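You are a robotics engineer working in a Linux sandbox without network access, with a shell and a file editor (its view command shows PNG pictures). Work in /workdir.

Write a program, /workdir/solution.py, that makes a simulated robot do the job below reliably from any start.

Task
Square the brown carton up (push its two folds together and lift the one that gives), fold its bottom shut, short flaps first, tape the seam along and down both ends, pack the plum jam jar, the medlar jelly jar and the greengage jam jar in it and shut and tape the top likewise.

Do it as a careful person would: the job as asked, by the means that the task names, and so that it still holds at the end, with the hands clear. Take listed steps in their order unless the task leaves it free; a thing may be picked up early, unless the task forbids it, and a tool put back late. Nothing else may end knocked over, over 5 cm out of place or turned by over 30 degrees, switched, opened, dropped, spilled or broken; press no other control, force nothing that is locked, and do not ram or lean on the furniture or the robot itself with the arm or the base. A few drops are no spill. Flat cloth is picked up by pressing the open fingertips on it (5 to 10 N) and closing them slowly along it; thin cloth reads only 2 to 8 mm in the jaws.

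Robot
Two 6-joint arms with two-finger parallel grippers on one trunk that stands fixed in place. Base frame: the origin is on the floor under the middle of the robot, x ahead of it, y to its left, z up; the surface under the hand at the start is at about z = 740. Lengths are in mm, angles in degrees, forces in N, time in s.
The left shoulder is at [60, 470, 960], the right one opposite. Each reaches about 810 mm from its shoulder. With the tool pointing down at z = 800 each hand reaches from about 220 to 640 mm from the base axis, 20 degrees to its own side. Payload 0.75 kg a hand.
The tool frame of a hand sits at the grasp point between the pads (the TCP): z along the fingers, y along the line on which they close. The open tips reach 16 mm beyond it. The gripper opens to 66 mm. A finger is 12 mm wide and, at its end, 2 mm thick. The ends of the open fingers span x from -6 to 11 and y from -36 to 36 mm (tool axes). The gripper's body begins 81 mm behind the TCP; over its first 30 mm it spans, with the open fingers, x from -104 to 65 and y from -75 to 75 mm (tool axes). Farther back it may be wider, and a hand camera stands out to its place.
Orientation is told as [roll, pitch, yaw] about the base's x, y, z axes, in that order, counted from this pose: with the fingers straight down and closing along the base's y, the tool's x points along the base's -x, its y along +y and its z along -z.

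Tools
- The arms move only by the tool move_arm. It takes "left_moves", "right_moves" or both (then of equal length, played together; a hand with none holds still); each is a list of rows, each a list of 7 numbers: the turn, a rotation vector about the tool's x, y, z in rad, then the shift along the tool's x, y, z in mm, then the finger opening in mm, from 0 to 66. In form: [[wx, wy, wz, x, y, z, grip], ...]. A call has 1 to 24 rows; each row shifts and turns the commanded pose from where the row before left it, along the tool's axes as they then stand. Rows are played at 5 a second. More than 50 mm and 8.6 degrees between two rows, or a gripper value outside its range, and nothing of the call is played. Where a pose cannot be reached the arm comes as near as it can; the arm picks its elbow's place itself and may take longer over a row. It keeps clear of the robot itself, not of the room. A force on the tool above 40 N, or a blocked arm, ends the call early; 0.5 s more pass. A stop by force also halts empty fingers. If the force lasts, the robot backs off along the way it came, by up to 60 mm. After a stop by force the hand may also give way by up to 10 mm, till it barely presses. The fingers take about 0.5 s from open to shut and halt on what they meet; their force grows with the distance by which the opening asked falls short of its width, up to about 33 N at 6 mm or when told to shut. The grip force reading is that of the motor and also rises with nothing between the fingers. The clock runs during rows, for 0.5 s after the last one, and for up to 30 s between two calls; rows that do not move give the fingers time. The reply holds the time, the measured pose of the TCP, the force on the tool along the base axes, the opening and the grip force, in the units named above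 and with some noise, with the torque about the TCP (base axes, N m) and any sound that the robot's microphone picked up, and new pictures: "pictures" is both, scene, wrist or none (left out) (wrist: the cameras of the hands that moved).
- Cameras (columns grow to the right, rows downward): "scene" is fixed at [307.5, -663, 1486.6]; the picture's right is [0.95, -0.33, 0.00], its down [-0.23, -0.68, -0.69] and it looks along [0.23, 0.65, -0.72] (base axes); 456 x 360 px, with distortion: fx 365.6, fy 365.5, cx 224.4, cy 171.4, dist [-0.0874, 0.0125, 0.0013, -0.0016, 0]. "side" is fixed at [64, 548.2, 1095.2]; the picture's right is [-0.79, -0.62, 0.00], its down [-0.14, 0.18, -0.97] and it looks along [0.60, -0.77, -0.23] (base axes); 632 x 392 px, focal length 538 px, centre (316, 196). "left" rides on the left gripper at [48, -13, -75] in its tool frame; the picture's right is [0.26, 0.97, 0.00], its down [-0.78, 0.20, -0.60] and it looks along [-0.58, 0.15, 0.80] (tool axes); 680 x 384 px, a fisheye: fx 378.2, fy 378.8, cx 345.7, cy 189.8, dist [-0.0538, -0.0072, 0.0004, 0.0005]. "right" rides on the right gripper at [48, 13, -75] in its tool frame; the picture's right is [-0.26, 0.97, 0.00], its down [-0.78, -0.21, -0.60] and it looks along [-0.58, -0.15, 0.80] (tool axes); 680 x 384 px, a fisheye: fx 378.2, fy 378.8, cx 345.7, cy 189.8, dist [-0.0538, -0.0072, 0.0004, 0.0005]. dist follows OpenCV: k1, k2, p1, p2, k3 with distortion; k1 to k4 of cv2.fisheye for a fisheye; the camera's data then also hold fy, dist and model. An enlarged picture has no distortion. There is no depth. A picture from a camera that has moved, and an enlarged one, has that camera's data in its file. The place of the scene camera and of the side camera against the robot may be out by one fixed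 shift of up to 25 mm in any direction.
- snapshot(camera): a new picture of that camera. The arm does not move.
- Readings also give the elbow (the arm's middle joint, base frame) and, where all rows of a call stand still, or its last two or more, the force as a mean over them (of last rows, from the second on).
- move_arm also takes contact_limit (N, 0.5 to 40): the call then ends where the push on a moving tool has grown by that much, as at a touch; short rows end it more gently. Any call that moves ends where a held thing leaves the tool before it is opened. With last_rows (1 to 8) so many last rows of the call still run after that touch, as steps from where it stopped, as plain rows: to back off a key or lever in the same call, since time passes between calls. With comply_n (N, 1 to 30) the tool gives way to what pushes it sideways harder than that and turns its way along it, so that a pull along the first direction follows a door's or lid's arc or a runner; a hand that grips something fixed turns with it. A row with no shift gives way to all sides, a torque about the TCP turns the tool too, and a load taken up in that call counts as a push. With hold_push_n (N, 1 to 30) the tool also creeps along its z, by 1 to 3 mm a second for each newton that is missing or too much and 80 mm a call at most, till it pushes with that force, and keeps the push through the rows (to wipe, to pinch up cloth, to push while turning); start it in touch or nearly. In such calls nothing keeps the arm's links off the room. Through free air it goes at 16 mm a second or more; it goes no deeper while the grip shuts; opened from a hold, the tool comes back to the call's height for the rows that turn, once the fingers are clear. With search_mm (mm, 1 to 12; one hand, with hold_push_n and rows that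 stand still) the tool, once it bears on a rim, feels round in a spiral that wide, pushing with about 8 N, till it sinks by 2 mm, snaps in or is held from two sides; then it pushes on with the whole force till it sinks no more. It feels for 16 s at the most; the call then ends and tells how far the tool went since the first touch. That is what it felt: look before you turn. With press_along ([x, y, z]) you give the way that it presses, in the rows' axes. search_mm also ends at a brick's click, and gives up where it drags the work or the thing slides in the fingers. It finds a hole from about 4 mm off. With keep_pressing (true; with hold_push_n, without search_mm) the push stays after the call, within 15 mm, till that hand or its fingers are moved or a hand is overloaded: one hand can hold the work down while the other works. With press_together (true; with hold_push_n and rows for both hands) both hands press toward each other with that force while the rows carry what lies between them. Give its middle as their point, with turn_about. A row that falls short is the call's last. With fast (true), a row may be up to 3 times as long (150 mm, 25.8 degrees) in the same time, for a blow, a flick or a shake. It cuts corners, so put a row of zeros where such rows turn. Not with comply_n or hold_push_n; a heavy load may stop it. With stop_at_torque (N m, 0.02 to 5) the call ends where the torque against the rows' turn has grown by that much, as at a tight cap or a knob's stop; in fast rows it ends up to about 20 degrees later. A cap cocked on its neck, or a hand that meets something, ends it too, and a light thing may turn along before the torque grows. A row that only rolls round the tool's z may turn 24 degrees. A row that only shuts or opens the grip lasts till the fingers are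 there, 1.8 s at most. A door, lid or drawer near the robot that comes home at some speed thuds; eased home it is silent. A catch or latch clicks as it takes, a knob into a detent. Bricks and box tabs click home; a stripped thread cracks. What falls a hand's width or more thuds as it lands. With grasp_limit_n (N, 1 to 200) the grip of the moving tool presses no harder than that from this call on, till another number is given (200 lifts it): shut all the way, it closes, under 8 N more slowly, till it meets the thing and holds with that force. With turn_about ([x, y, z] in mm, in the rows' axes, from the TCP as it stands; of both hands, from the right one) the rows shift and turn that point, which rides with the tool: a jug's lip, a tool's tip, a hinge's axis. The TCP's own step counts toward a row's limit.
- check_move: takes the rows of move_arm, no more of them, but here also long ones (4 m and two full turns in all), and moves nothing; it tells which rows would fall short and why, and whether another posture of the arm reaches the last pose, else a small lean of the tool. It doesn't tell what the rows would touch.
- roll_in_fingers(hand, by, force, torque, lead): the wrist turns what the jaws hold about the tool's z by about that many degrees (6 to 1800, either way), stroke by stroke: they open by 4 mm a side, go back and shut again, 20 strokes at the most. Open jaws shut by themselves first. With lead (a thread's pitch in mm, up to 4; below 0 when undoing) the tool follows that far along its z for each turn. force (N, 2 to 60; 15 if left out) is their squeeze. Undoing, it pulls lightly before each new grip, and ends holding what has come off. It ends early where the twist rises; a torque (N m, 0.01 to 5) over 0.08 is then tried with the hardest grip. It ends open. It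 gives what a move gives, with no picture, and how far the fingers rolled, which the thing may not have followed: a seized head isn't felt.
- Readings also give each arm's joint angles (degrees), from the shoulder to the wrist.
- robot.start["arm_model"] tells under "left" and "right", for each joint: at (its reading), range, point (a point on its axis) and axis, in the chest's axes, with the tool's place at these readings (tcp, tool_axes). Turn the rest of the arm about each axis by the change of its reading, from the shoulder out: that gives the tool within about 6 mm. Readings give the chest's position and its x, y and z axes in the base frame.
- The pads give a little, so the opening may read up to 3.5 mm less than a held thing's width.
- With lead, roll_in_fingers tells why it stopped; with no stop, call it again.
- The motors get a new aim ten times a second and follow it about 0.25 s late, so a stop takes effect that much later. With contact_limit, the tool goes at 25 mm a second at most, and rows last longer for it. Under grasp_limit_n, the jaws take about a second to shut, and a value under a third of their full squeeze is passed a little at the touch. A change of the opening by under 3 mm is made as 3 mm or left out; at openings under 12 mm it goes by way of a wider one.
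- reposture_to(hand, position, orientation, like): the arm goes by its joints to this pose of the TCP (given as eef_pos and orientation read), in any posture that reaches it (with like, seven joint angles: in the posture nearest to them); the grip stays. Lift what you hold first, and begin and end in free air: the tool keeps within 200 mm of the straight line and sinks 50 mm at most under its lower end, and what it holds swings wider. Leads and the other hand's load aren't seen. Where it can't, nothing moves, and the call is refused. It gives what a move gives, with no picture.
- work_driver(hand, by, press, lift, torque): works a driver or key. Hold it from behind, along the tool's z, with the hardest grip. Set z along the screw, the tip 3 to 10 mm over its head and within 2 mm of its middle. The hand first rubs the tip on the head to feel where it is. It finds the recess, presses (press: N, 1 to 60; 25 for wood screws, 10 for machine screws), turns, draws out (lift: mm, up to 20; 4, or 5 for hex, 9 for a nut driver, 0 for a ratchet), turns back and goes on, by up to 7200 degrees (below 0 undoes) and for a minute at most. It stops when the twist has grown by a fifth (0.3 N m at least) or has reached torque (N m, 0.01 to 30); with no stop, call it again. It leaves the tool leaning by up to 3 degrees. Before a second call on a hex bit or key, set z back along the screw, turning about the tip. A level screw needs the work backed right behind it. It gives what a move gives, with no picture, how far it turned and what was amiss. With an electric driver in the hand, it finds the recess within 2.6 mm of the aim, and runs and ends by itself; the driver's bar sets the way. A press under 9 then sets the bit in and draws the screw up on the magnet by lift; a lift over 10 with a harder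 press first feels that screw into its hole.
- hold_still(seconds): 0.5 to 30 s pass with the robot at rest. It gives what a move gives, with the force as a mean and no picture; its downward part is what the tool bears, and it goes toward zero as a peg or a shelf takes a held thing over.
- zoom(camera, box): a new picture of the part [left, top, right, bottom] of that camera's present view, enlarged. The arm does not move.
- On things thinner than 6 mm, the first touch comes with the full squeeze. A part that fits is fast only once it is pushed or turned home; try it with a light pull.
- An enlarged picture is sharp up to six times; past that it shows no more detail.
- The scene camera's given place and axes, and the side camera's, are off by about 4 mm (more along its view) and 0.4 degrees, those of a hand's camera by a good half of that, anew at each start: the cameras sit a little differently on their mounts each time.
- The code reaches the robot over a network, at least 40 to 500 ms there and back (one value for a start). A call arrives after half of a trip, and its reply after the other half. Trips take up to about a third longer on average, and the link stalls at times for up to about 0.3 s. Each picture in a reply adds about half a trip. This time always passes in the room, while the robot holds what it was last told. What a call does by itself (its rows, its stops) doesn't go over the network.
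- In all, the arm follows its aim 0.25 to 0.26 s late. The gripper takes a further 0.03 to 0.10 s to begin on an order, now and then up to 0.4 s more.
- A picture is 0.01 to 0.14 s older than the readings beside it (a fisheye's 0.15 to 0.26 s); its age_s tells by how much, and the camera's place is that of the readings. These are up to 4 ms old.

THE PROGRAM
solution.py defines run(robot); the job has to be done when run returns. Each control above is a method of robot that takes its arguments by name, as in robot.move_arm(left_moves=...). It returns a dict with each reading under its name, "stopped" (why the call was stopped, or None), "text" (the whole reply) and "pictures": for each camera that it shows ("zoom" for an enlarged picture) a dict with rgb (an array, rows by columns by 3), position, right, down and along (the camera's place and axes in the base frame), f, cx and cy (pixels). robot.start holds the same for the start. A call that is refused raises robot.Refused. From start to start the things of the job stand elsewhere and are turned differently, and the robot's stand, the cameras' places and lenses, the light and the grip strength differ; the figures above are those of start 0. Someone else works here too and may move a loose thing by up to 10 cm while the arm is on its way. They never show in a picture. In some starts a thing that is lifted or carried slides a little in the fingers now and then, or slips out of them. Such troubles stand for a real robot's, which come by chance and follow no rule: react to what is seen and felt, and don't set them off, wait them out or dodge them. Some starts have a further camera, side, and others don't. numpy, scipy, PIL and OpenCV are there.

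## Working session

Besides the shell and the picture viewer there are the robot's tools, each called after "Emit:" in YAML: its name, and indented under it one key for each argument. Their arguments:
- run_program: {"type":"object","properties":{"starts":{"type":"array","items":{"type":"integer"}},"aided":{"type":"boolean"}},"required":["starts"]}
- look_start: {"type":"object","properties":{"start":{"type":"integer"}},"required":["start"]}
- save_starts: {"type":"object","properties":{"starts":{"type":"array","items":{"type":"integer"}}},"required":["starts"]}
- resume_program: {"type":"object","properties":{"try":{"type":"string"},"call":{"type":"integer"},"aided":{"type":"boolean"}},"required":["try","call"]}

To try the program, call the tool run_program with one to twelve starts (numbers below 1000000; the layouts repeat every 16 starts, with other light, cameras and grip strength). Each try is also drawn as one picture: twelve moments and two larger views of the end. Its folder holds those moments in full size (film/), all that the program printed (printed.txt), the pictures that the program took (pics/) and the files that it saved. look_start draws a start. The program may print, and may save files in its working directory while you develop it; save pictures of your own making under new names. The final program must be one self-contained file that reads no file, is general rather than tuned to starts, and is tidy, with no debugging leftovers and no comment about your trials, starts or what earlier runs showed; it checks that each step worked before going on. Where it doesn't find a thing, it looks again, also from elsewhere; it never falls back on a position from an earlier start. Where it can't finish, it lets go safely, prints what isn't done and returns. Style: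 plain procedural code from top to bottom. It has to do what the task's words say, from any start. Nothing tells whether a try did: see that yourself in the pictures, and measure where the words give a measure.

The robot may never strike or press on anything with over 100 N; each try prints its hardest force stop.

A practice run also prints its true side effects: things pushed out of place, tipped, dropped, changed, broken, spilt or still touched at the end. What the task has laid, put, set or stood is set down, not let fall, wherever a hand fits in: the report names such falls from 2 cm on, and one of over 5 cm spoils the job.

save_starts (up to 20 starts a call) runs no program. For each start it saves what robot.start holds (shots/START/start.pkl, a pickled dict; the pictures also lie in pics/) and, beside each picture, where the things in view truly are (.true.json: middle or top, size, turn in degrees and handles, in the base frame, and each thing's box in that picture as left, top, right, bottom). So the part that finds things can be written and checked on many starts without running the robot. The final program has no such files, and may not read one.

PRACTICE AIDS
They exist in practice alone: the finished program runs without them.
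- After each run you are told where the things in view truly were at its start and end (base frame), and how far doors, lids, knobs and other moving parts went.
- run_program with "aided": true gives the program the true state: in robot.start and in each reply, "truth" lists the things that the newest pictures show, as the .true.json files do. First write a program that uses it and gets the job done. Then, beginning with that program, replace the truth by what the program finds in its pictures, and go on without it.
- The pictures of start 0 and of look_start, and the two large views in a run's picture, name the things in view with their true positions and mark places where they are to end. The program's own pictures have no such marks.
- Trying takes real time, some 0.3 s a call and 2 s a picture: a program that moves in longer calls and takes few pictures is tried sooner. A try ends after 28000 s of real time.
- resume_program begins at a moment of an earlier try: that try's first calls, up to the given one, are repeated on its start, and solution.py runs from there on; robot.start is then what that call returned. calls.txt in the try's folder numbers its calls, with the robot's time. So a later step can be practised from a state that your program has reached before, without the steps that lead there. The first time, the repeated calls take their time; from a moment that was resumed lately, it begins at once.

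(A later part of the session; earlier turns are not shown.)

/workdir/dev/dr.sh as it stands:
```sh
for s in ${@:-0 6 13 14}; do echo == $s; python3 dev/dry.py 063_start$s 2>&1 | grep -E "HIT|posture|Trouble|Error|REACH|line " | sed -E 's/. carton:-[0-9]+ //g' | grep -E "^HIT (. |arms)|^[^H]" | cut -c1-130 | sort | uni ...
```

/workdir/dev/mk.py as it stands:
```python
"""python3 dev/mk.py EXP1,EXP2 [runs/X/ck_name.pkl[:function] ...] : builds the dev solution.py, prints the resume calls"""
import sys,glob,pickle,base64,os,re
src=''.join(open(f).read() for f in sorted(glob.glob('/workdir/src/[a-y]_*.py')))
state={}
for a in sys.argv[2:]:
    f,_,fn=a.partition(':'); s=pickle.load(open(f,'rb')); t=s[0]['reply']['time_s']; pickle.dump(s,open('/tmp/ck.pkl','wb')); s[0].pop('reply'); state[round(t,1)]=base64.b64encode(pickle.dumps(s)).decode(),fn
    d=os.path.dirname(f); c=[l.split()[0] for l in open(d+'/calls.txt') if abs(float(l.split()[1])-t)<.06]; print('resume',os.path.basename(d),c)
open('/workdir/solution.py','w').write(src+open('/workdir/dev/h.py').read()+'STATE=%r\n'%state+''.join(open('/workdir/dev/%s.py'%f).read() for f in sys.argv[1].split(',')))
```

View /workdir/v/a.png

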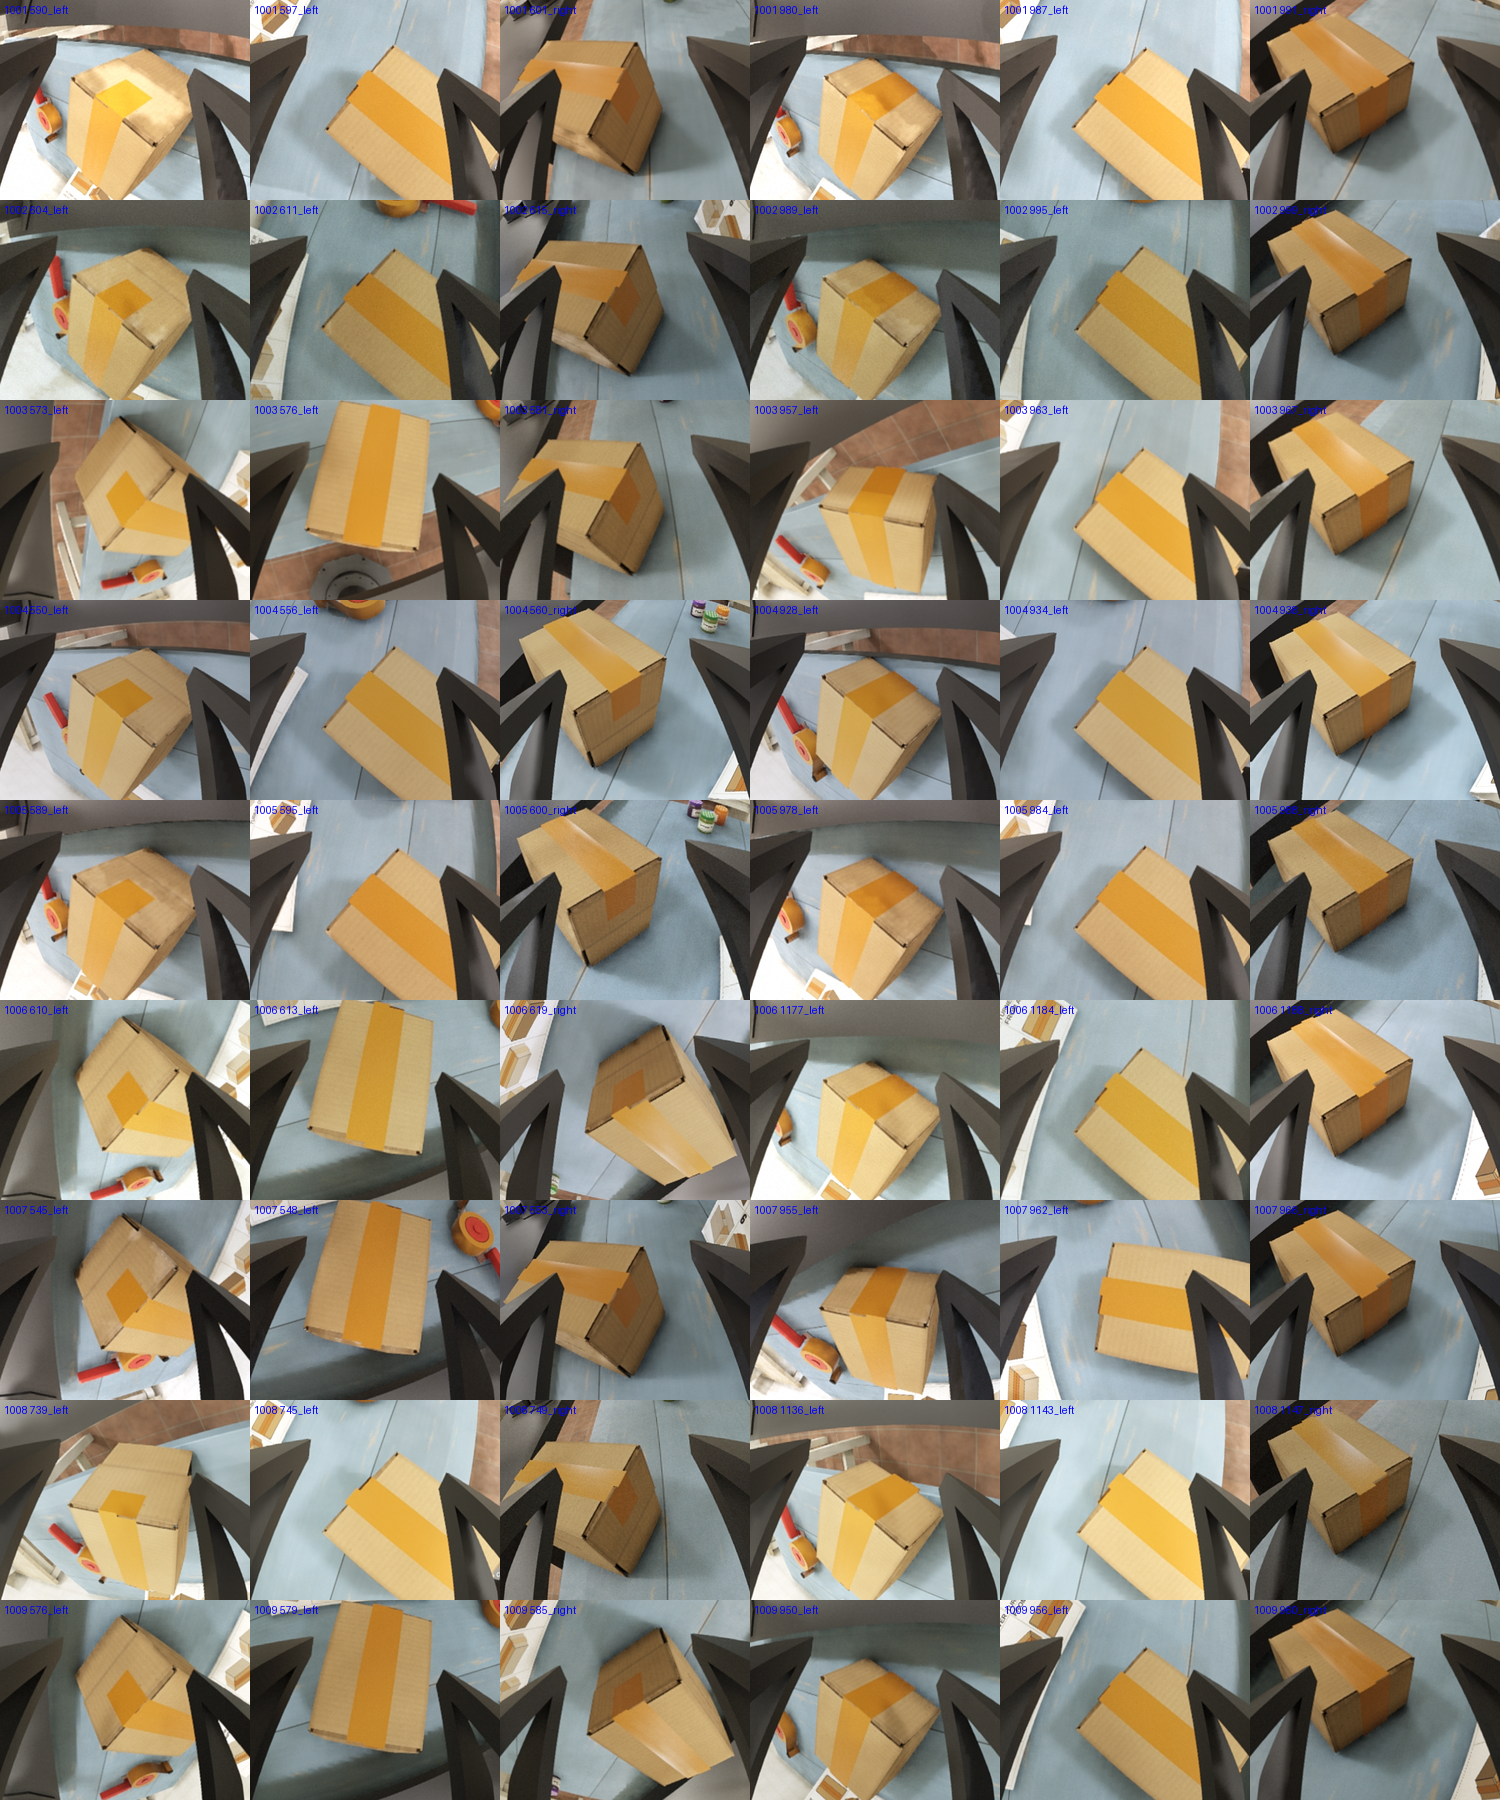

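```bash
cd /workdir; python3 dev/mk.py yt >/dev/null; bash dev/dr.sh 0 6; python3 dev/final.py; wc solution.py; grep -c "#D" solution.py; rm -rf /tmp/src_088; cp -r src /tmp/src_088
```

```text
== 0
      1 posture left 23 2 (21 44 118 -63 -74 -1.4)
== 6
      1 posture right 25 0 (-9.1 15.1 112 2.4 50 169)
      1 posture right 11.8 0 (-7.8 16.9 89 2.4 71 170)
      1 posture right 11.7 0 (-7.8 16.9 89 2.4 71 170)
      1 posture right 11.3 0 (24 11.4 92 41 44 -61)
      1 HIT r fixed:-2 travel(hand, joints_for(hand, both(steps[0], 30)[hand][0], f
      1 HIT r fixed:-2 glide(both((end, *last)), both((end + Z * 5, *last), 30), sp
2306 lines; longest 150 ; unused ['_', 'run'] ; undefined []
  2306  14278 103378 solution.py
0
```

Emit:
run_program:
  starts: [1010,1011,1012,1013,1014,1015,1016,1017,1018,1019,1020,1021]

```text
start 1010: the program ran to its end; ended at 2490 s after 1529 calls; force stops 2, the hardest at 44 N; side effects: none; picture: runs/088_start1010/film.png
truly, at the start (base frame, mm): brown carton middle [429.0, -66.0, 742.0], turned -78.0 degrees; plum jam jar middle [284.0, 167.0, 772.0], turned -147.0 degrees; brown carton inside top [388.0, -75.0, 813.0], turned -78.0 degrees; medlar jelly jar middle [421.0, 375.0, 772.0], turned 125.0 degrees; greengage jam jar middle [491.0, 258.0, 772.0], turned -63.0 degrees; brown carton left bottom flap middle [345.0, -53.0, 748.0], turned to 0.0 degrees (shut 90.0, open 0.0); brown carton left wall middle [423.0, -36.0, 748.0], turned to 2.0 degrees (shut 90.0, open 0.0); brown carton front bottom flap middle [347.0, -83.0, 742.0], turned to 0.0 degrees (shut 90.0, open 0.0); brown carton left top flap middle [501.0, -20.0, 748.0], turned to 0.0 degrees (shut 90.0, open 0.0); brown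 carton front top flap middle [511.0, -48.0, 742.0], turned to 0.0 degrees (shut 90.0, open 0.0); brown carton back bottom flap middle [377.0, -220.0, 751.0], turned to 0.0 degrees (shut 90.0, open 0.0); brown carton back wall middle [458.0, -203.0, 751.0], turned to 178.0 degrees (shut 90.0, open 0.0); brown carton right bottom flap middle [387.0, -249.0, 744.0], turned to -0.0 degrees (shut 90.0, open 0.0); brown carton right wall middle [465.0, -232.0, 744.0], turned to 2.0 degrees (shut 90.0, open 0.0); brown carton back top flap middle [540.0, -185.0, 751.0], turned to 0.0 degrees (shut 90.0, open 0.0); brown carton right top flap middle [543.0, -215.0, 744.0], turned to -0.0 degrees (shut 90.0, open 0.0)
truly, at the end (base frame, mm): brown carton middle [335.0, -177.0, 790.0], turned 153.0 degrees; plum jam jar middle [373.0, -67.0, 778.0], turned -15.0 degrees; brown carton inside top [367.0, -113.0, 748.0], turned 153.0 degrees; medlar jelly jar middle [420.0, -91.0, 779.0], turned -94.0 degrees; greengage jam jar middle [353.0, -115.0, 778.0], turned 179.0 degrees; brown carton front top flap middle [345.0, -158.0, 867.0], turned to 36.7 degrees (shut 90.0, open 0.0)
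truly, parts that move: brown carton left bottom flap turns from 90 (shut) to 0 (open) degrees: 0 at the start, -4.5 to 103.1 on the way, 89.6 at the end; brown carton left wall turns from 90 (shut) to 0 (open) degrees: 2 at the start, 2 to 135 on the way, 89.7 at the end; brown carton front bottom flap turns from 90 (shut) to 0 (open) degrees: 0 at the start, 0 to 90.3 on the way, 89.8 at the end; brown carton left top flap turns from 90 (shut) to 0 (open) degrees: 0 at the start, -0.3 to 0 on the way, -0.2 at the end; brown carton front top flap turns from 90 (shut) to 0 (open) degrees: 0 at the start, -3.3 to 71 on the way, 36.7 at the end; brown carton back bottom flap turns from 90 (shut) to 0 (open) degrees: 0 at the start, -0.2 to 90.3 on the way, 89.8 at the end; brown carton back wall turns from 90 (shut) to 0 (open) degrees: 178 at the start, 45 to 178 on the way, 90.3 at the end; brown carton right bottom flap turns from 90 (shut) to 0 (open) degrees: -0 at the start, -0 to 106 on the way, 89.6 at the end
Trouble: the flaps are not folded.
Trouble: a hand is blocked.
Trouble: the left arm cannot reach.
Trouble: the left arm cannot reach.
Trouble: a hand is blocked.
Trouble: the left arm cannot reach.
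Trouble: the left arm cannot reach.
Trouble: the left arm cannot reach.
Trouble: the left arm cannot reach.
Not done: fold its top shut, tape its top, put the tape gun back.

start 1011: the program ran to its end; ended at 1505 s after 909 calls; force stops 0; side effects: none; picture: runs/088_start1011/film.png
truly, at the start (base frame, mm): brown carton middle [455.0, -180.0, 742.0], turned -90.0 degrees; plum jam jar middle [611.0, 124.0, 772.0], turned 173.0 degrees; brown carton inside top [413.0, -180.0, 813.0], turned -90.0 degrees; medlar jelly jar middle [398.0, 19.0, 772.0], turned -171.0 degrees; greengage jam jar middle [532.0, 57.0, 772.0], turned 177.0 degrees; brown carton left bottom flap middle [375.0, -150.0, 748.0], turned to 0.0 degrees (shut 90.0, open 0.0); brown carton front bottom flap middle [371.0, -180.0, 742.0], turned to 0.0 degrees (shut 90.0, open 0.0); brown carton left wall middle [455.0, -150.0, 748.0], turned to 2.0 degrees (shut 90.0, open 0.0); brown carton back bottom flap middle [371.0, -320.0, 751.0], turned to 0.0 degrees (shut 90.0, open 0.0); brown carton right bottom flap middle [375.0, -350.0, 744.0], turned to -0.0 degrees (shut 90.0, open 0.0); brown carton back wall middle [455.0, -320.0, 751.0], turned to 178.0 degrees (shut 90.0, open 0.0); brown carton left top flap middle [535.0, -150.0, 748.0], turned to 0.0 degrees (shut 90.0, open 0.0); brown carton right wall middle [455.0, -350.0, 744.0], turned to 2.0 degrees (shut 90.0, open 0.0); brown carton front top flap middle [539.0, -180.0, 742.0], turned to 0.0 degrees (shut 90.0, open 0.0); brown carton back top flap middle [539.0, -320.0, 751.0], turned to 0.0 degrees (shut 90.0, open 0.0); brown carton right top flap middle [535.0, -350.0, 744.0], turned to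 -0.0 degrees (shut 90.0, open 0.0)
truly, at the end (base frame, mm): brown carton middle [322.0, -184.0, 790.0], turned 151.0 degrees; plum jam jar middle [361.0, -75.0, 778.0], turned -95.0 degrees; brown carton inside top [358.0, -122.0, 748.0], turned 151.0 degrees; medlar jelly jar middle [371.0, -135.0, 778.0], turned 38.0 degrees; greengage jam jar middle [321.0, -150.0, 778.0], turned 85.0 degrees
truly, parts that move: brown carton left bottom flap turns from 90 (shut) to 0 (open) degrees: 0 at the start, -4.3 to 106.5 on the way, 89.7 at the end; brown carton front bottom flap turns from 90 (shut) to 0 (open) degrees: 0 at the start, -2.3 to 90.3 on the way, 90 at the end; brown carton left wall turns from 90 (shut) to 0 (open) degrees: 2 at the start, 2 to 135 on the way, 87.3 at the end; brown carton back bottom flap turns from 90 (shut) to 0 (open) degrees: 0 at the start, -2.3 to 90.5 on the way, 90 at the end; brown carton right bottom flap turns from 90 (shut) to 0 (open) degrees: -0 at the start, -0 to 103.5 on the way, 89.7 at the end; brown carton back wall turns from 90 (shut) to 0 (open) degrees: 178 at the start, 45 to 178 on the way, 92.7 at the end; brown carton left top flap turns from 90 (shut) to 0 (open) degrees: 0 at the start, -0.1 to 103.6 on the way, 90 at the end; brown carton right wall turns from 90 (shut) to 0 (open) degrees: 2 at the start, 2 to 135 on the way, 87.3 at the end
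Trouble: the fingers have missed the jar.
The carton is packed and taped.

start 1012: the program ran to its end; ended at 1841 s after 1101 calls; force stops 0; side effects: none; picture: runs/088_start1012/film.png
truly, at the start (base frame, mm): brown carton middle [395.0, 4.0, 742.0], turned -79.0 degrees; plum jam jar middle [576.0, 185.0, 772.0], turned -12.0 degrees; brown carton inside top [353.0, -4.0, 813.0], turned -79.0 degrees; medlar jelly jar middle [343.0, 278.0, 772.0], turned -140.0 degrees; greengage jam jar middle [433.0, 246.0, 772.0], turned 154.0 degrees; brown carton left bottom flap middle [310.0, 18.0, 748.0], turned to 0.0 degrees (shut 90.0, open 0.0); brown carton front bottom flap middle [312.0, -12.0, 742.0], turned to 0.0 degrees (shut 90.0, open 0.0); brown carton back bottom flap middle [339.0, -149.0, 751.0], turned to 0.0 degrees (shut 90.0, open 0.0); brown carton left wall middle [389.0, 33.0, 748.0], turned to 2.0 degrees (shut 90.0, open 0.0); brown carton back wall middle [421.0, -134.0, 751.0], turned to 178.0 degrees (shut 90.0, open 0.0); brown carton left top flap middle [467.0, 49.0, 748.0], turned to 0.0 degrees (shut 90.0, open 0.0); brown carton front top flap middle [477.0, 20.0, 742.0], turned to 0.0 degrees (shut 90.0, open 0.0); brown carton back top flap middle [503.0, -118.0, 751.0], turned to 0.0 degrees (shut 90.0, open 0.0)
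truly, at the end (base frame, mm): brown carton middle [333.0, -178.0, 790.0], turned 151.0 degrees; plum jam jar middle [371.0, -74.0, 778.0], turned 103.0 degrees; brown carton inside top [368.0, -115.0, 748.0], turned 151.0 degrees; medlar jelly jar middle [385.0, -128.0, 778.0], turned 59.0 degrees; greengage jam jar middle [334.0, -142.0, 778.0], turned 65.0 degrees
truly, parts that move: brown carton left bottom flap turns from 90 (shut) to 0 (open) degrees: 0 at the start, -4.3 to 103.6 on the way, 89.7 at the end; brown carton front bottom flap turns from 90 (shut) to 0 (open) degrees: 0 at the start, -1.5 to 90.3 on the way, 90 at the end; brown carton back bottom flap turns from 90 (shut) to 0 (open) degrees: 0 at the start, -2.1 to 90.3 on the way, 90 at the end; brown carton left wall turns from 90 (shut) to 0 (open) degrees: 2 at the start, 2 to 135 on the way, 89.6 at the end; brown carton back wall turns from 90 (shut) to 0 (open) degrees: 178 at the start, 45 to 178 on the way, 90.4 at the end; brown carton left top flap turns from 90 (shut) to 0 (open) degrees: 0 at the start, -0.1 to 104.1 on the way, 90 at the end; brown carton front top flap turns from 90 (shut) to 0 (open) degrees: 0 at the start, -1.5 to 90.4 on the way, 90.2 at the end; brown carton back top flap turns from 90 (shut) to 0 (open) degrees: 0 at the start, -3.4 to 90.4 on the way, 90.3 at the end
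Trouble: a jar, the tape gun or the leaflet is not to be seen.
Trouble: the tape gun has slipped out of the fingers.
Trouble: the tape gun is not where it was.
Trouble: the tape gun has slipped out of the fingers.
The carton is packed and taped.

start 1013: the program ran to its end; ended at 1653 s after 917 calls; force stops 0; side effects: none; picture: runs/088_start1013/film.png
truly, at the start (base frame, mm): brown carton middle [355.0, -180.0, 742.0], turned -90.0 degrees; plum jam jar middle [555.0, -36.0, 772.0], turned 58.0 degrees; brown carton inside top [313.0, -180.0, 813.0], turned -90.0 degrees; medlar jelly jar middle [570.0, 92.0, 772.0], turned -178.0 degrees; greengage jam jar middle [350.0, 116.0, 772.0], turned 142.0 degrees; brown carton back top flap middle [439.0, -320.0, 751.0], turned to 0.0 degrees (shut 90.0, open 0.0); brown carton right top flap middle [435.0, -350.0, 744.0], turned to -0.0 degrees (shut 90.0, open 0.0); brown carton back wall middle [355.0, -320.0, 751.0], turned to 178.0 degrees (shut 90.0, open 0.0); brown carton right wall middle [355.0, -350.0, 744.0], turned to 2.0 degrees (shut 90.0, open 0.0); brown carton front top flap middle [439.0, -180.0, 742.0], turned to 0.0 degrees (shut 90.0, open 0.0); brown carton left top flap middle [435.0, -150.0, 748.0], turned to 0.0 degrees (shut 90.0, open 0.0); brown carton back bottom flap middle [271.0, -320.0, 751.0], turned to 0.0 degrees (shut 90.0, open 0.0); brown carton right bottom flap middle [275.0, -350.0, 744.0], turned to -0.0 degrees (shut 90.0, open 0.0); brown carton left wall middle [355.0, -150.0, 748.0], turned to 2.0 degrees (shut 90.0, open 0.0); brown carton front bottom flap middle [271.0, -180.0, 742.0], turned to 0.0 degrees (shut 90.0, open 0.0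); brown carton left bottom flap middle [275.0, -150.0, 748.0], turned to 0.0 degrees (shut 90.0, open 0.0)
truly, at the end (base frame, mm): brown carton middle [328.0, -183.0, 790.0], turned 152.0 degrees; plum jam jar middle [362.0, -73.0, 778.0], turned -86.0 degrees; brown carton inside top [361.0, -119.0, 748.0], turned 152.0 degrees; medlar jelly jar middle [377.0, -130.0, 778.0], turned -12.0 degrees; greengage jam jar middle [326.0, -143.0, 778.0], turned 67.0 degrees
truly, parts that move: brown carton back top flap turns from 90 (shut) to 0 (open) degrees: 0 at the start, -1.9 to 90.7 on the way, 90.3 at the end; brown carton right top flap turns from 90 (shut) to 0 (open) degrees: -0 at the start, -0 to 106.7 on the way, 90 at the end; brown carton back wall turns from 90 (shut) to 0 (open) degrees: 178 at the start, 45 to 178 on the way, 91.5 at the end; brown carton right wall turns from 90 (shut) to 0 (open) degrees: 2 at the start, 2 to 135 on the way, 88.5 at the end; brown carton front top flap turns from 90 (shut) to 0 (open) degrees: 0 at the start, -2.1 to 90.4 on the way, 90.2 at the end; brown carton left top flap turns from 90 (shut) to 0 (open) degrees: 0 at the start, 0 to 106 on the way, 90 at the end; brown carton back bottom flap turns from 90 (shut) to 0 (open) degrees: 0 at the start, 0 to 90.4 on the way, 90 at the end; brown carton right bottom flap turns from 90 (shut) to 0 (open) degrees: -0 at the start, -0 to 105.6 on the way, 89.7 at the end
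The carton is packed and taped.

start 1014: the program ran to its end; ended at 1526 s after 915 calls; force stops 0; side effects: none; picture: runs/088_start1014/film.png
truly, at the start (base frame, mm): brown carton middle [268.0, -156.0, 742.0], turned -92.0 degrees; plum jam jar middle [379.0, 238.0, 772.0], turned -120.0 degrees; brown carton inside top [226.0, -154.0, 813.0], turned -92.0 degrees; medlar jelly jar middle [323.0, 158.0, 772.0], turned -87.0 degrees; greengage jam jar middle [417.0, 37.0, 772.0], turned 110.0 degrees; brown carton left top flap middle [349.0, -129.0, 748.0], turned to 0.0 degrees (shut 90.0, open 0.0); brown carton front top flap middle [352.0, -159.0, 742.0], turned to 0.0 degrees (shut 90.0, open 0.0); brown carton left wall middle [270.0, -126.0, 748.0], turned to 2.0 degrees (shut 90.0, open 0.0); leaflet middle [610.0, -202.0, 873.0], turned -86.0 degrees; brown carton back top flap middle [347.0, -299.0, 751.0], turned to 0.0 degrees (shut 90.0, open 0.0); brown carton right top flap middle [342.0, -329.0, 744.0], turned to -0.0 degrees (shut 90.0, open 0.0); brown carton back wall middle [263.0, -295.0, 751.0], turned to 178.0 degrees (shut 90.0, open 0.0); brown carton left bottom flap middle [190.0, -122.0, 748.0], turned to 0.0 degrees (shut 90.0, open 0.0); brown carton front bottom flap middle [185.0, -152.0, 742.0], turned to 0.0 degrees (shut 90.0, open 0.0); brown carton right wall middle [262.0, -326.0, 744.0], turned to 2.0 degrees (shut 90.0, open 0.0); brown carton back bottom flap middle [179.0, -292.0, 751.0], turned to 0.0 degrees (shut 90.0, open 0.0)
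truly, at the end (base frame, mm): brown carton middle [314.0, -179.0, 790.0], turned 153.0 degrees; plum jam jar middle [347.0, -69.0, 778.0], turned -8.0 degrees; brown carton inside top [347.0, -115.0, 748.0], turned 153.0 degrees; medlar jelly jar middle [363.0, -127.0, 778.0], turned 95.0 degrees; greengage jam jar middle [312.0, -141.0, 778.0], turned 20.0 degrees
truly, parts that move: brown carton left top flap turns from 90 (shut) to 0 (open) degrees: 0 at the start, 0 to 104.5 on the way, 90 at the end; brown carton front top flap turns from 90 (shut) to 0 (open) degrees: 0 at the start, -5.6 to 90.4 on the way, 90.2 at the end; brown carton left wall turns from 90 (shut) to 0 (open) degrees: 2 at the start, 2 to 135 on the way, 87.2 at the end; brown carton back top flap turns from 90 (shut) to 0 (open) degrees: 0 at the start, -3 to 90.4 on the way, 90.3 at the end; brown carton right top flap turns from 90 (shut) to 0 (open) degrees: -0 at the start, -0 to 104 on the way, 90 at the end; brown carton back wall turns from 90 (shut) to 0 (open) degrees: 178 at the start, 45 to 178 on the way, 92.8 at the end; brown carton left bottom flap turns from 90 (shut) to 0 (open) degrees: 0 at the start, -4.3 to 102.8 on the way, 89.7 at the end; brown carton front bottom flap turns from 90 (shut) to 0 (open) degrees: 0 at the start, -1.2 to 90.3 on the way, 90 at the end
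The carton is packed and taped.

start 1015: the program ran to its end; ended at 1733 s after 931 calls; force stops 0; side effects: none; picture: runs/088_start1015/film.png
truly, at the start (base frame, mm): plum jam jar middle [353.0, 208.0, 772.0], turned -123.0 degrees; brown carton inside top [455.0, -174.0, 813.0], turned -118.0 degrees; medlar jelly jar middle [597.0, -11.0, 772.0], turned 117.0 degrees; greengage jam jar middle [318.0, 62.0, 772.0], turned 75.0 degrees; brown carton back bottom flap middle [352.0, -278.0, 751.0], turned to 0.0 degrees (shut 90.0, open 0.0); brown carton right bottom flap middle [342.0, -307.0, 744.0], turned to -0.0 degrees (shut 90.0, open 0.0); brown carton back wall middle [426.0, -318.0, 751.0], turned to 178.0 degrees (shut 90.0, open 0.0); brown carton front bottom flap middle [418.0, -155.0, 742.0], turned to 0.0 degrees (shut 90.0, open 0.0); brown carton right wall middle [412.0, -344.0, 744.0], turned to 2.0 degrees (shut 90.0, open 0.0); brown carton left bottom flap middle [436.0, -130.0, 748.0], turned to 0.0 degrees (shut 90.0, open 0.0); brown carton left wall middle [506.0, -168.0, 748.0], turned to 2.0 degrees (shut 90.0, open 0.0); brown carton back top flap middle [500.0, -357.0, 751.0], turned to 0.0 degrees (shut 90.0, open 0.0); brown carton right top flap middle [483.0, -382.0, 744.0], turned to -0.0 degrees (shut 90.0, open 0.0); brown carton front top flap middle [566.0, -234.0, 742.0], turned to 0.0 degrees (shut 90.0, open 0.0); brown carton left top flap middle [577.0, -205.0, 748.0], turned to 0.0 degrees (shut 90.0, open 0.0)
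truly, at the end (base frame, mm): brown carton middle [329.0, -184.0, 790.0], turned 151.0 degrees; plum jam jar middle [369.0, -77.0, 777.0], turned -13.0 degrees; brown carton inside top [364.0, -121.0, 748.0], turned 151.0 degrees; medlar jelly jar middle [380.0, -132.0, 778.0], turned 13.0 degrees; greengage jam jar middle [328.0, -149.0, 778.0], turned -1.0 degrees
truly, parts that move: brown carton back bottom flap turns from 90 (shut) to 0 (open) degrees: 0 at the start, -0.2 to 90.3 on the way, 90 at the end; brown carton right bottom flap turns from 90 (shut) to 0 (open) degrees: -0 at the start, -0 to 104.5 on the way, 89.7 at the end; brown carton back wall turns from 90 (shut) to 0 (open) degrees: 178 at the start, 45 to 178 on the way, 92.7 at the end; brown carton front bottom flap turns from 90 (shut) to 0 (open) degrees: 0 at the start, 0 to 90.4 on the way, 90 at the end; brown carton right wall turns from 90 (shut) to 0 (open) degrees: 2 at the start, 2 to 135 on the way, 87.3 at the end; brown carton left bottom flap turns from 90 (shut) to 0 (open) degrees: 0 at the start, -4.5 to 111.8 on the way, 89.7 at the end; brown carton left wall turns from 90 (shut) to 0 (open) degrees: 2 at the start, 2 to 135 on the way, 87.3 at the end; brown carton back top flap turns from 90 (shut) to 0 (open) degrees: 0 at the start, -2.5 to 90.3 on the way, 90.3 at the end
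The carton is packed and taped.

start 1016: the program ran to its end; ended at 1622 s after 911 calls; force stops 1, the hardest at 41 N; side effects: none; picture: runs/088_start1016/film.png
truly, at the start (base frame, mm): brown carton middle [244.0, -193.0, 742.0], turned -90.0 degrees; plum jam jar middle [376.0, -17.0, 772.0], turned 174.0 degrees; brown carton inside top [202.0, -193.0, 813.0], turned -90.0 degrees; medlar jelly jar middle [478.0, 169.0, 772.0], turned -24.0 degrees; greengage jam jar middle [324.0, 157.0, 772.0], turned -11.0 degrees; red tape gun middle [419.0, -515.0, 769.0], turned 22.0 degrees; brown carton back top flap middle [329.0, -332.0, 751.0], turned to 0.0 degrees (shut 90.0, open 0.0); brown carton right top flap middle [325.0, -362.0, 744.0], turned to -0.0 degrees (shut 90.0, open 0.0); brown carton front top flap middle [328.0, -192.0, 742.0], turned to 0.0 degrees (shut 90.0, open 0.0); brown carton back wall middle [245.0, -333.0, 751.0], turned to 178.0 degrees (shut 90.0, open 0.0); leaflet middle [729.0, -209.0, 873.0], turned -93.0 degrees; brown carton right wall middle [245.0, -363.0, 744.0], turned to 2.0 degrees (shut 90.0, open 0.0); brown carton left top flap middle [324.0, -162.0, 748.0], turned to 0.0 degrees (shut 90.0, open 0.0); brown carton left wall middle [244.0, -163.0, 748.0], turned to 2.0 degrees (shut 90.0, open 0.0); brown carton back bottom flap middle [161.0, -333.0, 751.0], turned to 0.0 degrees (shut 90.0, open 0.0); brown carton left bottom flap middle [164.0, -163.0, 748.0], turned to 0.0 degrees (shut 90.0, open 0.0)
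truly, at the end (base frame, mm): brown carton middle [321.0, -175.0, 790.0], turned 148.0 degrees; plum jam jar middle [362.0, -74.0, 778.0], turned -48.0 degrees; medlar jelly jar middle [375.0, -124.0, 778.0], turned 137.0 degrees; greengage jam jar middle [322.0, -140.0, 778.0], turned -92.0 degrees
truly, parts that move: brown carton back top flap turns from 90 (shut) to 0 (open) degrees: 0 at the start, -2.7 to 90.4 on the way, 90.3 at the end; brown carton right top flap turns from 90 (shut) to 0 (open) degrees: -0 at the start, -0 to 105.4 on the way, 90 at the end; brown carton front top flap turns from 90 (shut) to 0 (open) degrees: 0 at the start, -1.5 to 90.4 on the way, 90.2 at the end; brown carton back wall turns from 90 (shut) to 0 (open) degrees: 178 at the start, 45 to 178 on the way, 91.6 at the end; brown carton right wall turns from 90 (shut) to 0 (open) degrees: 2 at the start, 2 to 135 on the way, 88.4 at the end; brown carton left top flap turns from 90 (shut) to 0 (open) degrees: 0 at the start, 0 to 105.2 on the way, 90 at the end; brown carton left wall turns from 90 (shut) to 0 (open) degrees: 2 at the start, 2 to 135 on the way, 88.4 at the end; brown carton back bottom flap turns from 90 (shut) to 0 (open) degrees: 0 at the start, 0 to 90.5 on the way, 90 at the end
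The carton is packed and taped.

start 1017: the program ran to its end; ended at 1340 s after 846 calls; force stops 0; side effects: none; picture: runs/088_start1017/film.png
truly, at the start (base frame, mm): brown carton middle [405.0, -180.0, 742.0], turned -90.0 degrees; plum jam jar middle [334.0, 20.0, 772.0], turned 50.0 degrees; brown carton inside top [363.0, -180.0, 813.0], turned -90.0 degrees; medlar jelly jar middle [402.0, 155.0, 772.0], turned -104.0 degrees; greengage jam jar middle [612.0, -48.0, 772.0], turned 80.0 degrees; brown carton left bottom flap middle [325.0, -150.0, 748.0], turned to 0.0 degrees (shut 90.0, open 0.0); brown carton left wall middle [405.0, -150.0, 748.0], turned to 2.0 degrees (shut 90.0, open 0.0); brown carton front bottom flap middle [321.0, -180.0, 742.0], turned to 0.0 degrees (shut 90.0, open 0.0); brown carton back bottom flap middle [321.0, -320.0, 751.0], turned to 0.0 degrees (shut 90.0, open 0.0); brown carton back wall middle [405.0, -320.0, 751.0], turned to 178.0 degrees (shut 90.0, open 0.0); brown carton left top flap middle [485.0, -150.0, 748.0], turned to 0.0 degrees (shut 90.0, open 0.0); brown carton front top flap middle [489.0, -180.0, 742.0], turned to 0.0 degrees (shut 90.0, open 0.0); brown carton right bottom flap middle [325.0, -350.0, 744.0], turned to -0.0 degrees (shut 90.0, open 0.0); brown carton right wall middle [405.0, -350.0, 744.0], turned to 2.0 degrees (shut 90.0, open 0.0); brown carton back top flap middle [489.0, -320.0, 751.0], turned to 0.0 degrees (shut 90.0, open 0.0); brown carton right top flap middle [485.0, -350.0, 744.0], turned to -0.0 degrees (shut 90.0, open 0.0)
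truly, at the end (base frame, mm): brown carton middle [324.0, -178.0, 790.0], turned 154.0 degrees; plum jam jar middle [359.0, -71.0, 778.0], turned -179.0 degrees; brown carton inside top [356.0, -114.0, 748.0], turned 154.0 degrees; medlar jelly jar middle [373.0, -129.0, 778.0], turned 93.0 degrees; greengage jam jar middle [318.0, -144.0, 778.0], turned 6.0 degrees
truly, parts that move: brown carton left bottom flap turns from 90 (shut) to 0 (open) degrees: 0 at the start, -3.8 to 106.1 on the way, 89.7 at the end; brown carton left wall turns from 90 (shut) to 0 (open) degrees: 2 at the start, 2 to 135 on the way, 89.7 at the end; brown carton front bottom flap turns from 90 (shut) to 0 (open) degrees: 0 at the start, -0.8 to 90.3 on the way, 90 at the end; brown carton back bottom flap turns from 90 (shut) to 0 (open) degrees: 0 at the start, -1.5 to 90.4 on the way, 90 at the end; brown carton back wall turns from 90 (shut) to 0 (open) degrees: 178 at the start, 45 to 178 on the way, 90.3 at the end; brown carton left top flap turns from 90 (shut) to 0 (open) degrees: 0 at the start, 0 to 104.4 on the way, 90 at the end; brown carton front top flap turns from 90 (shut) to 0 (open) degrees: 0 at the start, -1.8 to 90.4 on the way, 90.2 at the end; brown carton right bottom flap turns from 90 (shut) to 0 (open) degrees: -0 at the start, -0 to 106.1 on the way, 89.7 at the end
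The carton is packed and taped.

start 1018: the program ran to its end; ended at 1403 s after 882 calls; force stops 0; side effects: none; picture: runs/088_start1018/film.png
truly, at the start (base frame, mm): brown carton middle [400.0, -66.0, 742.0], turned -82.0 degrees; plum jam jar middle [335.0, 126.0, 772.0], turned -27.0 degrees; brown carton inside top [358.0, -72.0, 813.0], turned -82.0 degrees; medlar jelly jar middle [233.0, 108.0, 772.0], turned -91.0 degrees; greengage jam jar middle [471.0, 122.0, 772.0], turned 98.0 degrees; brown carton front bottom flap middle [317.0, -78.0, 742.0], turned to 0.0 degrees (shut 90.0, open 0.0); brown carton left bottom flap middle [316.0, -47.0, 748.0], turned to 0.0 degrees (shut 90.0, open 0.0); brown carton back bottom flap middle [337.0, -216.0, 751.0], turned to 0.0 degrees (shut 90.0, open 0.0); brown carton left wall middle [395.0, -36.0, 748.0], turned to 2.0 degrees (shut 90.0, open 0.0); brown carton back wall middle [420.0, -204.0, 751.0], turned to 178.0 degrees (shut 90.0, open 0.0); brown carton right bottom flap middle [345.0, -245.0, 744.0], turned to -0.0 degrees (shut 90.0, open 0.0); brown carton right wall middle [424.0, -234.0, 744.0], turned to 2.0 degrees (shut 90.0, open 0.0); brown carton left top flap middle [474.0, -24.0, 748.0], turned to 0.0 degrees (shut 90.0, open 0.0); brown carton front top flap middle [483.0, -53.0, 742.0], turned to 0.0 degrees (shut 90.0, open 0.0); brown carton back top flap middle [503.0, -192.0, 751.0], turned to 0.0 degrees (shut 90.0, open 0.0); brown carton right top flap middle [503.0, -222.0, 744.0], turned to -0.0 degrees (shut 90.0, open 0.0)
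truly, at the end (base frame, mm): brown carton middle [325.0, -180.0, 790.0], turned 153.0 degrees; plum jam jar middle [362.0, -77.0, 778.0], turned 98.0 degrees; brown carton inside top [358.0, -116.0, 748.0], turned 153.0 degrees; medlar jelly jar middle [379.0, -130.0, 778.0], turned 133.0 degrees; greengage jam jar middle [326.0, -146.0, 778.0], turned 11.0 degrees
truly, parts that move: brown carton front bottom flap turns from 90 (shut) to 0 (open) degrees: 0 at the start, -1.6 to 90.3 on the way, 90 at the end; brown carton left bottom flap turns from 90 (shut) to 0 (open) degrees: 0 at the start, -4.3 to 106.9 on the way, 89.7 at the end; brown carton back bottom flap turns from 90 (shut) to 0 (open) degrees: 0 at the start, -1.9 to 90.4 on the way, 90 at the end; brown carton left wall turns from 90 (shut) to 0 (open) degrees: 2 at the start, 2 to 135 on the way, 92 at the end; brown carton back wall turns from 90 (shut) to 0 (open) degrees: 178 at the start, 45 to 178 on the way, 88 at the end; brown carton right bottom flap turns from 90 (shut) to 0 (open) degrees: -0 at the start, -0 to 105.5 on the way, 89.7 at the end; brown carton right wall turns from 90 (shut) to 0 (open) degrees: 2 at the start, 2 to 135 on the way, 92 at the end; brown carton left top flap turns from 90 (shut) to 0 (open) degrees: 0 at the start, -0.1 to 106.2 on the way, 90 at the end
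Trouble: the fingers have missed the jar.
The carton is packed and taped.

start 1019: the program ran to its end; ended at 1366 s after 868 calls; force stops 0; side effects: none; picture: runs/088_start1019/film.png
truly, at the start (base frame, mm): brown carton middle [463.0, -119.0, 742.0], turned -82.0 degrees; plum jam jar middle [545.0, 98.0, 772.0], turned -124.0 degrees; brown carton inside top [421.0, -125.0, 813.0], turned -82.0 degrees; medlar jelly jar middle [399.0, 36.0, 772.0], turned -115.0 degrees; greengage jam jar middle [354.0, 118.0, 772.0], turned 81.0 degrees; brown carton left bottom flap middle [380.0, -100.0, 748.0], turned to 0.0 degrees (shut 90.0, open 0.0); brown carton front bottom flap middle [380.0, -130.0, 742.0], turned to 0.0 degrees (shut 90.0, open 0.0); brown carton back bottom flap middle [398.0, -269.0, 751.0], turned to 0.0 degrees (shut 90.0, open 0.0); brown carton left wall middle [459.0, -89.0, 748.0], turned to 2.0 degrees (shut 90.0, open 0.0); brown carton right bottom flap middle [406.0, -298.0, 744.0], turned to -0.0 degrees (shut 90.0, open 0.0); brown carton back wall middle [482.0, -258.0, 751.0], turned to 178.0 degrees (shut 90.0, open 0.0); brown carton left top flap middle [539.0, -79.0, 748.0], turned to 0.0 degrees (shut 90.0, open 0.0); brown carton right wall middle [485.0, -288.0, 744.0], turned to 2.0 degrees (shut 90.0, open 0.0); brown carton front top flap middle [546.0, -108.0, 742.0], turned to 0.0 degrees (shut 90.0, open 0.0); brown carton back top flap middle [565.0, -247.0, 751.0], turned to 0.0 degrees (shut 90.0, open 0.0)
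truly, at the end (base frame, mm): brown carton middle [325.0, -175.0, 790.0], turned 150.0 degrees; plum jam jar middle [365.0, -70.0, 778.0], turned -13.0 degrees; brown carton inside top [361.0, -113.0, 748.0], turned 150.0 degrees; medlar jelly jar middle [379.0, -126.0, 778.0], turned 66.0 degrees; greengage jam jar middle [325.0, -141.0, 778.0], turned 4.0 degrees
truly, parts that move: brown carton left bottom flap turns from 90 (shut) to 0 (open) degrees: 0 at the start, -3.2 to 106.9 on the way, 89.7 at the end; brown carton front bottom flap turns from 90 (shut) to 0 (open) degrees: 0 at the start, -0.5 to 90.3 on the way, 90 at the end; brown carton back bottom flap turns from 90 (shut) to 0 (open) degrees: 0 at the start, -0.2 to 90.3 on the way, 90 at the end; brown carton left wall turns from 90 (shut) to 0 (open) degrees: 2 at the start, 2 to 135 on the way, 89.5 at the end; brown carton right bottom flap turns from 90 (shut) to 0 (open) degrees: -0 at the start, -0 to 103.5 on the way, 89.7 at the end; brown carton back wall turns from 90 (shut) to 0 (open) degrees: 178 at the start, 45 to 178 on the way, 90.5 at the end; brown carton left top flap turns from 90 (shut) to 0 (open) degrees: 0 at the start, 0 to 104.3 on the way, 90 at the end; brown carton right wall turns from 90 (shut) to 0 (open) degrees: 2 at the start, 2 to 135 on the way, 89.5 at the end
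The carton is packed and taped.

start 1020: the program ran to its end; ended at 1191 s after 746 calls; force stops 0; side effects: none; picture: runs/088_start1020/film.png
truly, at the start (base frame, mm): brown carton middle [476.0, -116.0, 742.0], turned -98.0 degrees; plum jam jar middle [483.0, 85.0, 772.0], turned 6.0 degrees; brown carton inside top [435.0, -110.0, 813.0], turned -98.0 degrees; medlar jelly jar middle [362.0, 207.0, 772.0], turned -20.0 degrees; greengage jam jar middle [559.0, 124.0, 772.0], turned -9.0 degrees; brown carton front bottom flap middle [393.0, -104.0, 742.0], turned to 0.0 degrees (shut 90.0, open 0.0); brown carton left bottom flap middle [401.0, -75.0, 748.0], turned to 0.0 degrees (shut 90.0, open 0.0); brown carton back bottom flap middle [373.0, -242.0, 751.0], turned to 0.0 degrees (shut 90.0, open 0.0); brown carton left wall middle [481.0, -86.0, 748.0], turned to 2.0 degrees (shut 90.0, open 0.0); brown carton back wall middle [456.0, -254.0, 751.0], turned to 178.0 degrees (shut 90.0, open 0.0); brown carton left top flap middle [560.0, -97.0, 748.0], turned to 0.0 degrees (shut 90.0, open 0.0); brown carton front top flap middle [559.0, -128.0, 742.0], turned to 0.0 degrees (shut 90.0, open 0.0); brown carton back top flap middle [539.0, -266.0, 751.0], turned to 0.0 degrees (shut 90.0, open 0.0); red tape gun middle [495.0, -454.0, 769.0], turned 33.0 degrees
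truly, at the end (base frame, mm): brown carton middle [374.0, -19.0, 790.0], turned -179.0 degrees; plum jam jar middle [547.0, 365.0, 765.0], turned 64.0 degrees; brown carton inside top [373.0, 52.0, 748.0], turned -179.0 degrees; medlar jelly jar middle [587.0, 402.0, 772.0], turned 12.0 degrees; greengage jam jar middle [549.0, 311.0, 772.0], turned 5.0 degrees
truly, parts that move: brown carton front bottom flap turns from 90 (shut) to 0 (open) degrees: 0 at the start, -0.4 to 90.4 on the way, 90.2 at the end; brown carton left bottom flap turns from 90 (shut) to 0 (open) degrees: 0 at the start, -4.4 to 107.6 on the way, 89.9 at the end; brown carton back bottom flap turns from 90 (shut) to 0 (open) degrees: 0 at the start, 0 to 90.3 on the way, 90.2 at the end; brown carton left wall turns from 90 (shut) to 0 (open) degrees: 2 at the start, 2 to 135 on the way, 88 at the end; brown carton back wall turns from 90 (shut) to 0 (open) degrees: 178 at the start, 45 to 178 on the way, 92 at the end; brown carton left top flap turns from 90 (shut) to 0 (open) degrees: 0 at the start, -0.1 to 0 on the way, -0 at the end; brown carton front top flap turns from 90 (shut) to 0 (open) degrees: 0 at the start, -1 to 3.9 on the way, 0.6 at the end; brown carton back top flap turns from 90 (shut) to 0 (open) degrees: 0 at the start, -3.6 to 10.9 on the way, 0.7 at the end
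Trouble: the jar has slipped out of the fingers.
Trouble: the arm has no room or reach for a step.
Trouble: the arm has no room or reach for a step.
Trouble: the arm has no room or reach for a step.
Trouble: the arm has no room or reach for a step.
Trouble: the arm has no room or reach for a step.
Trouble: the arm has no room or reach for a step.
Trouble: the arm has no room or reach for a step.
Not done: pack the jars, fold its top shut, tape its top, put the tape gun back.

start 1021: the program ran to its end; ended at 1784 s after 1057 calls; force stops 0; side effects: none; picture: runs/088_start1021/film.png
truly, at the start (base frame, mm): brown carton middle [359.0, -215.0, 742.0], turned -6.0 degrees; plum jam jar middle [404.0, -14.0, 772.0], turned 19.0 degrees; brown carton inside top [354.0, -256.0, 813.0], turned -6.0 degrees; medlar jelly jar middle [434.0, 85.0, 772.0], turned -146.0 degrees; greengage jam jar middle [553.0, 38.0, 772.0], turned -20.0 degrees; brown carton left bottom flap middle [320.0, -291.0, 748.0], turned to 0.0 degrees (shut 90.0, open 0.0); brown carton front bottom flap middle [349.0, -298.0, 742.0], turned to 0.0 degrees (shut 90.0, open 0.0); brown carton left wall middle [329.0, -211.0, 748.0], turned to 2.0 degrees (shut 90.0, open 0.0); brown carton back bottom flap middle [488.0, -314.0, 751.0], turned to 0.0 degrees (shut 90.0, open 0.0); brown carton back wall middle [498.0, -230.0, 751.0], turned to 178.0 degrees (shut 90.0, open 0.0); brown carton right bottom flap middle [519.0, -313.0, 744.0], turned to -0.0 degrees (shut 90.0, open 0.0); brown carton left top flap middle [338.0, -132.0, 748.0], turned to 0.0 degrees (shut 90.0, open 0.0); brown carton front top flap middle [368.0, -131.0, 742.0], turned to 0.0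 degrees (shut 90.0, open 0.0); brown carton back top flap middle [507.0, -147.0, 751.0], turned to 0.0 degrees (shut 90.0, open 0.0); red tape gun middle [405.0, -503.0, 769.0], turned -7.0 degrees; leaflet middle [746.0, -266.0, 873.0], turned -80.0 degrees
truly, at the end (base frame, mm): brown carton middle [329.0, -173.0, 790.0], turned 152.0 degrees; plum jam jar middle [363.0, -68.0, 778.0], turned 145.0 degrees; brown carton inside top [362.0, -109.0, 748.0], turned 152.0 degrees; medlar jelly jar middle [377.0, -122.0, 778.0], turned 64.0 degrees; greengage jam jar middle [329.0, -141.0, 777.0], turned -112.0 degrees
truly, parts that move: brown carton left bottom flap turns from 90 (shut) to 0 (open) degrees: 0 at the start, -3.9 to 109.3 on the way, 89.7 at the end; brown carton front bottom flap turns from 90 (shut) to 0 (open) degrees: 0 at the start, -0.6 to 90.4 on the way, 90 at the end; brown carton left wall turns from 90 (shut) to 0 (open) degrees: 2 at the start, 2 to 135 on the way, 88.3 at the end; brown carton back bottom flap turns from 90 (shut) to 0 (open) degrees: 0 at the start, -0.9 to 90.3 on the way, 90 at the end; brown carton back wall turns from 90 (shut) to 0 (open) degrees: 178 at the start, 45 to 178 on the way, 91.7 at the end; brown carton right bottom flap turns from 90 (shut) to 0 (open) degrees: -0 at the start, -0.2 to 104.4 on the way, 89.7 at the end; brown carton left top flap turns from 90 (shut) to 0 (open) degrees: 0 at the start, 0 to 105.1 on the way, 87.9 at the end; brown carton front top flap turns from 90 (shut) to 0 (open) degrees: 0 at the start, -5.3 to 90.1 on the way, 47.3 at the end
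Trouble: the tape gun has slipped out of the fingers.
Trouble: the tape gun is not to be seen.
Trouble: the tape gun is not to be seen.
Trouble: the tape gun is not to be seen.
Trouble: the tape gun is not to be seen.
Trouble: the tape gun is not to be seen.
Trouble: the tape gun is not to be seen.
Trouble: the tape gun is not to be seen.
Not done: tape its top, put the tape gun back.
```

```bash
cd /workdir
ls runs/088_start1021/film; ls runs/088_start1021/pics/*.png | xargs -n1 basename | sort -n | tail -52 | tr '\n' ' '
```

```text
00_0s.png
01_54s.png
02_108s.png
03_183s.png
04_285s.png
05_441s.png
06_610s.png
07_798s.png
08_988s.png
09_1222s.png
10_1502s.png
11_1784s.png
895_right.png 899_right.png 910_right.png 925_left.png 927_right.png 930_right.png 933_right.png 936_right.png 939_right.png 942_right.png 953_left.png 955_right.png 959_right.png 962_right.png 965_right.png 968_right.png 971_right.png 982_left.png 984_right.png 987_right.png 990_right.png 993_right.png 996_right.png 999_right.png 1011_left.png 1013_right.png 1016_right.png 1019_right.png 1022_right.png 1025_right.png 1028_right.png 1039_left.png 1041_right.png 1044_right.png 1047_right.png 1050_right.png 1053_right.png 1057_right.png 1068_left.png 1070_right.png 1073_right.png 1076_right.png 1079_right.png 1082_right.png 1085_right.png 1096_left.png 1098_right.png 1101_right.png 1104_right.png 1108_right.png 1111_right.png 1114_right.png 
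```

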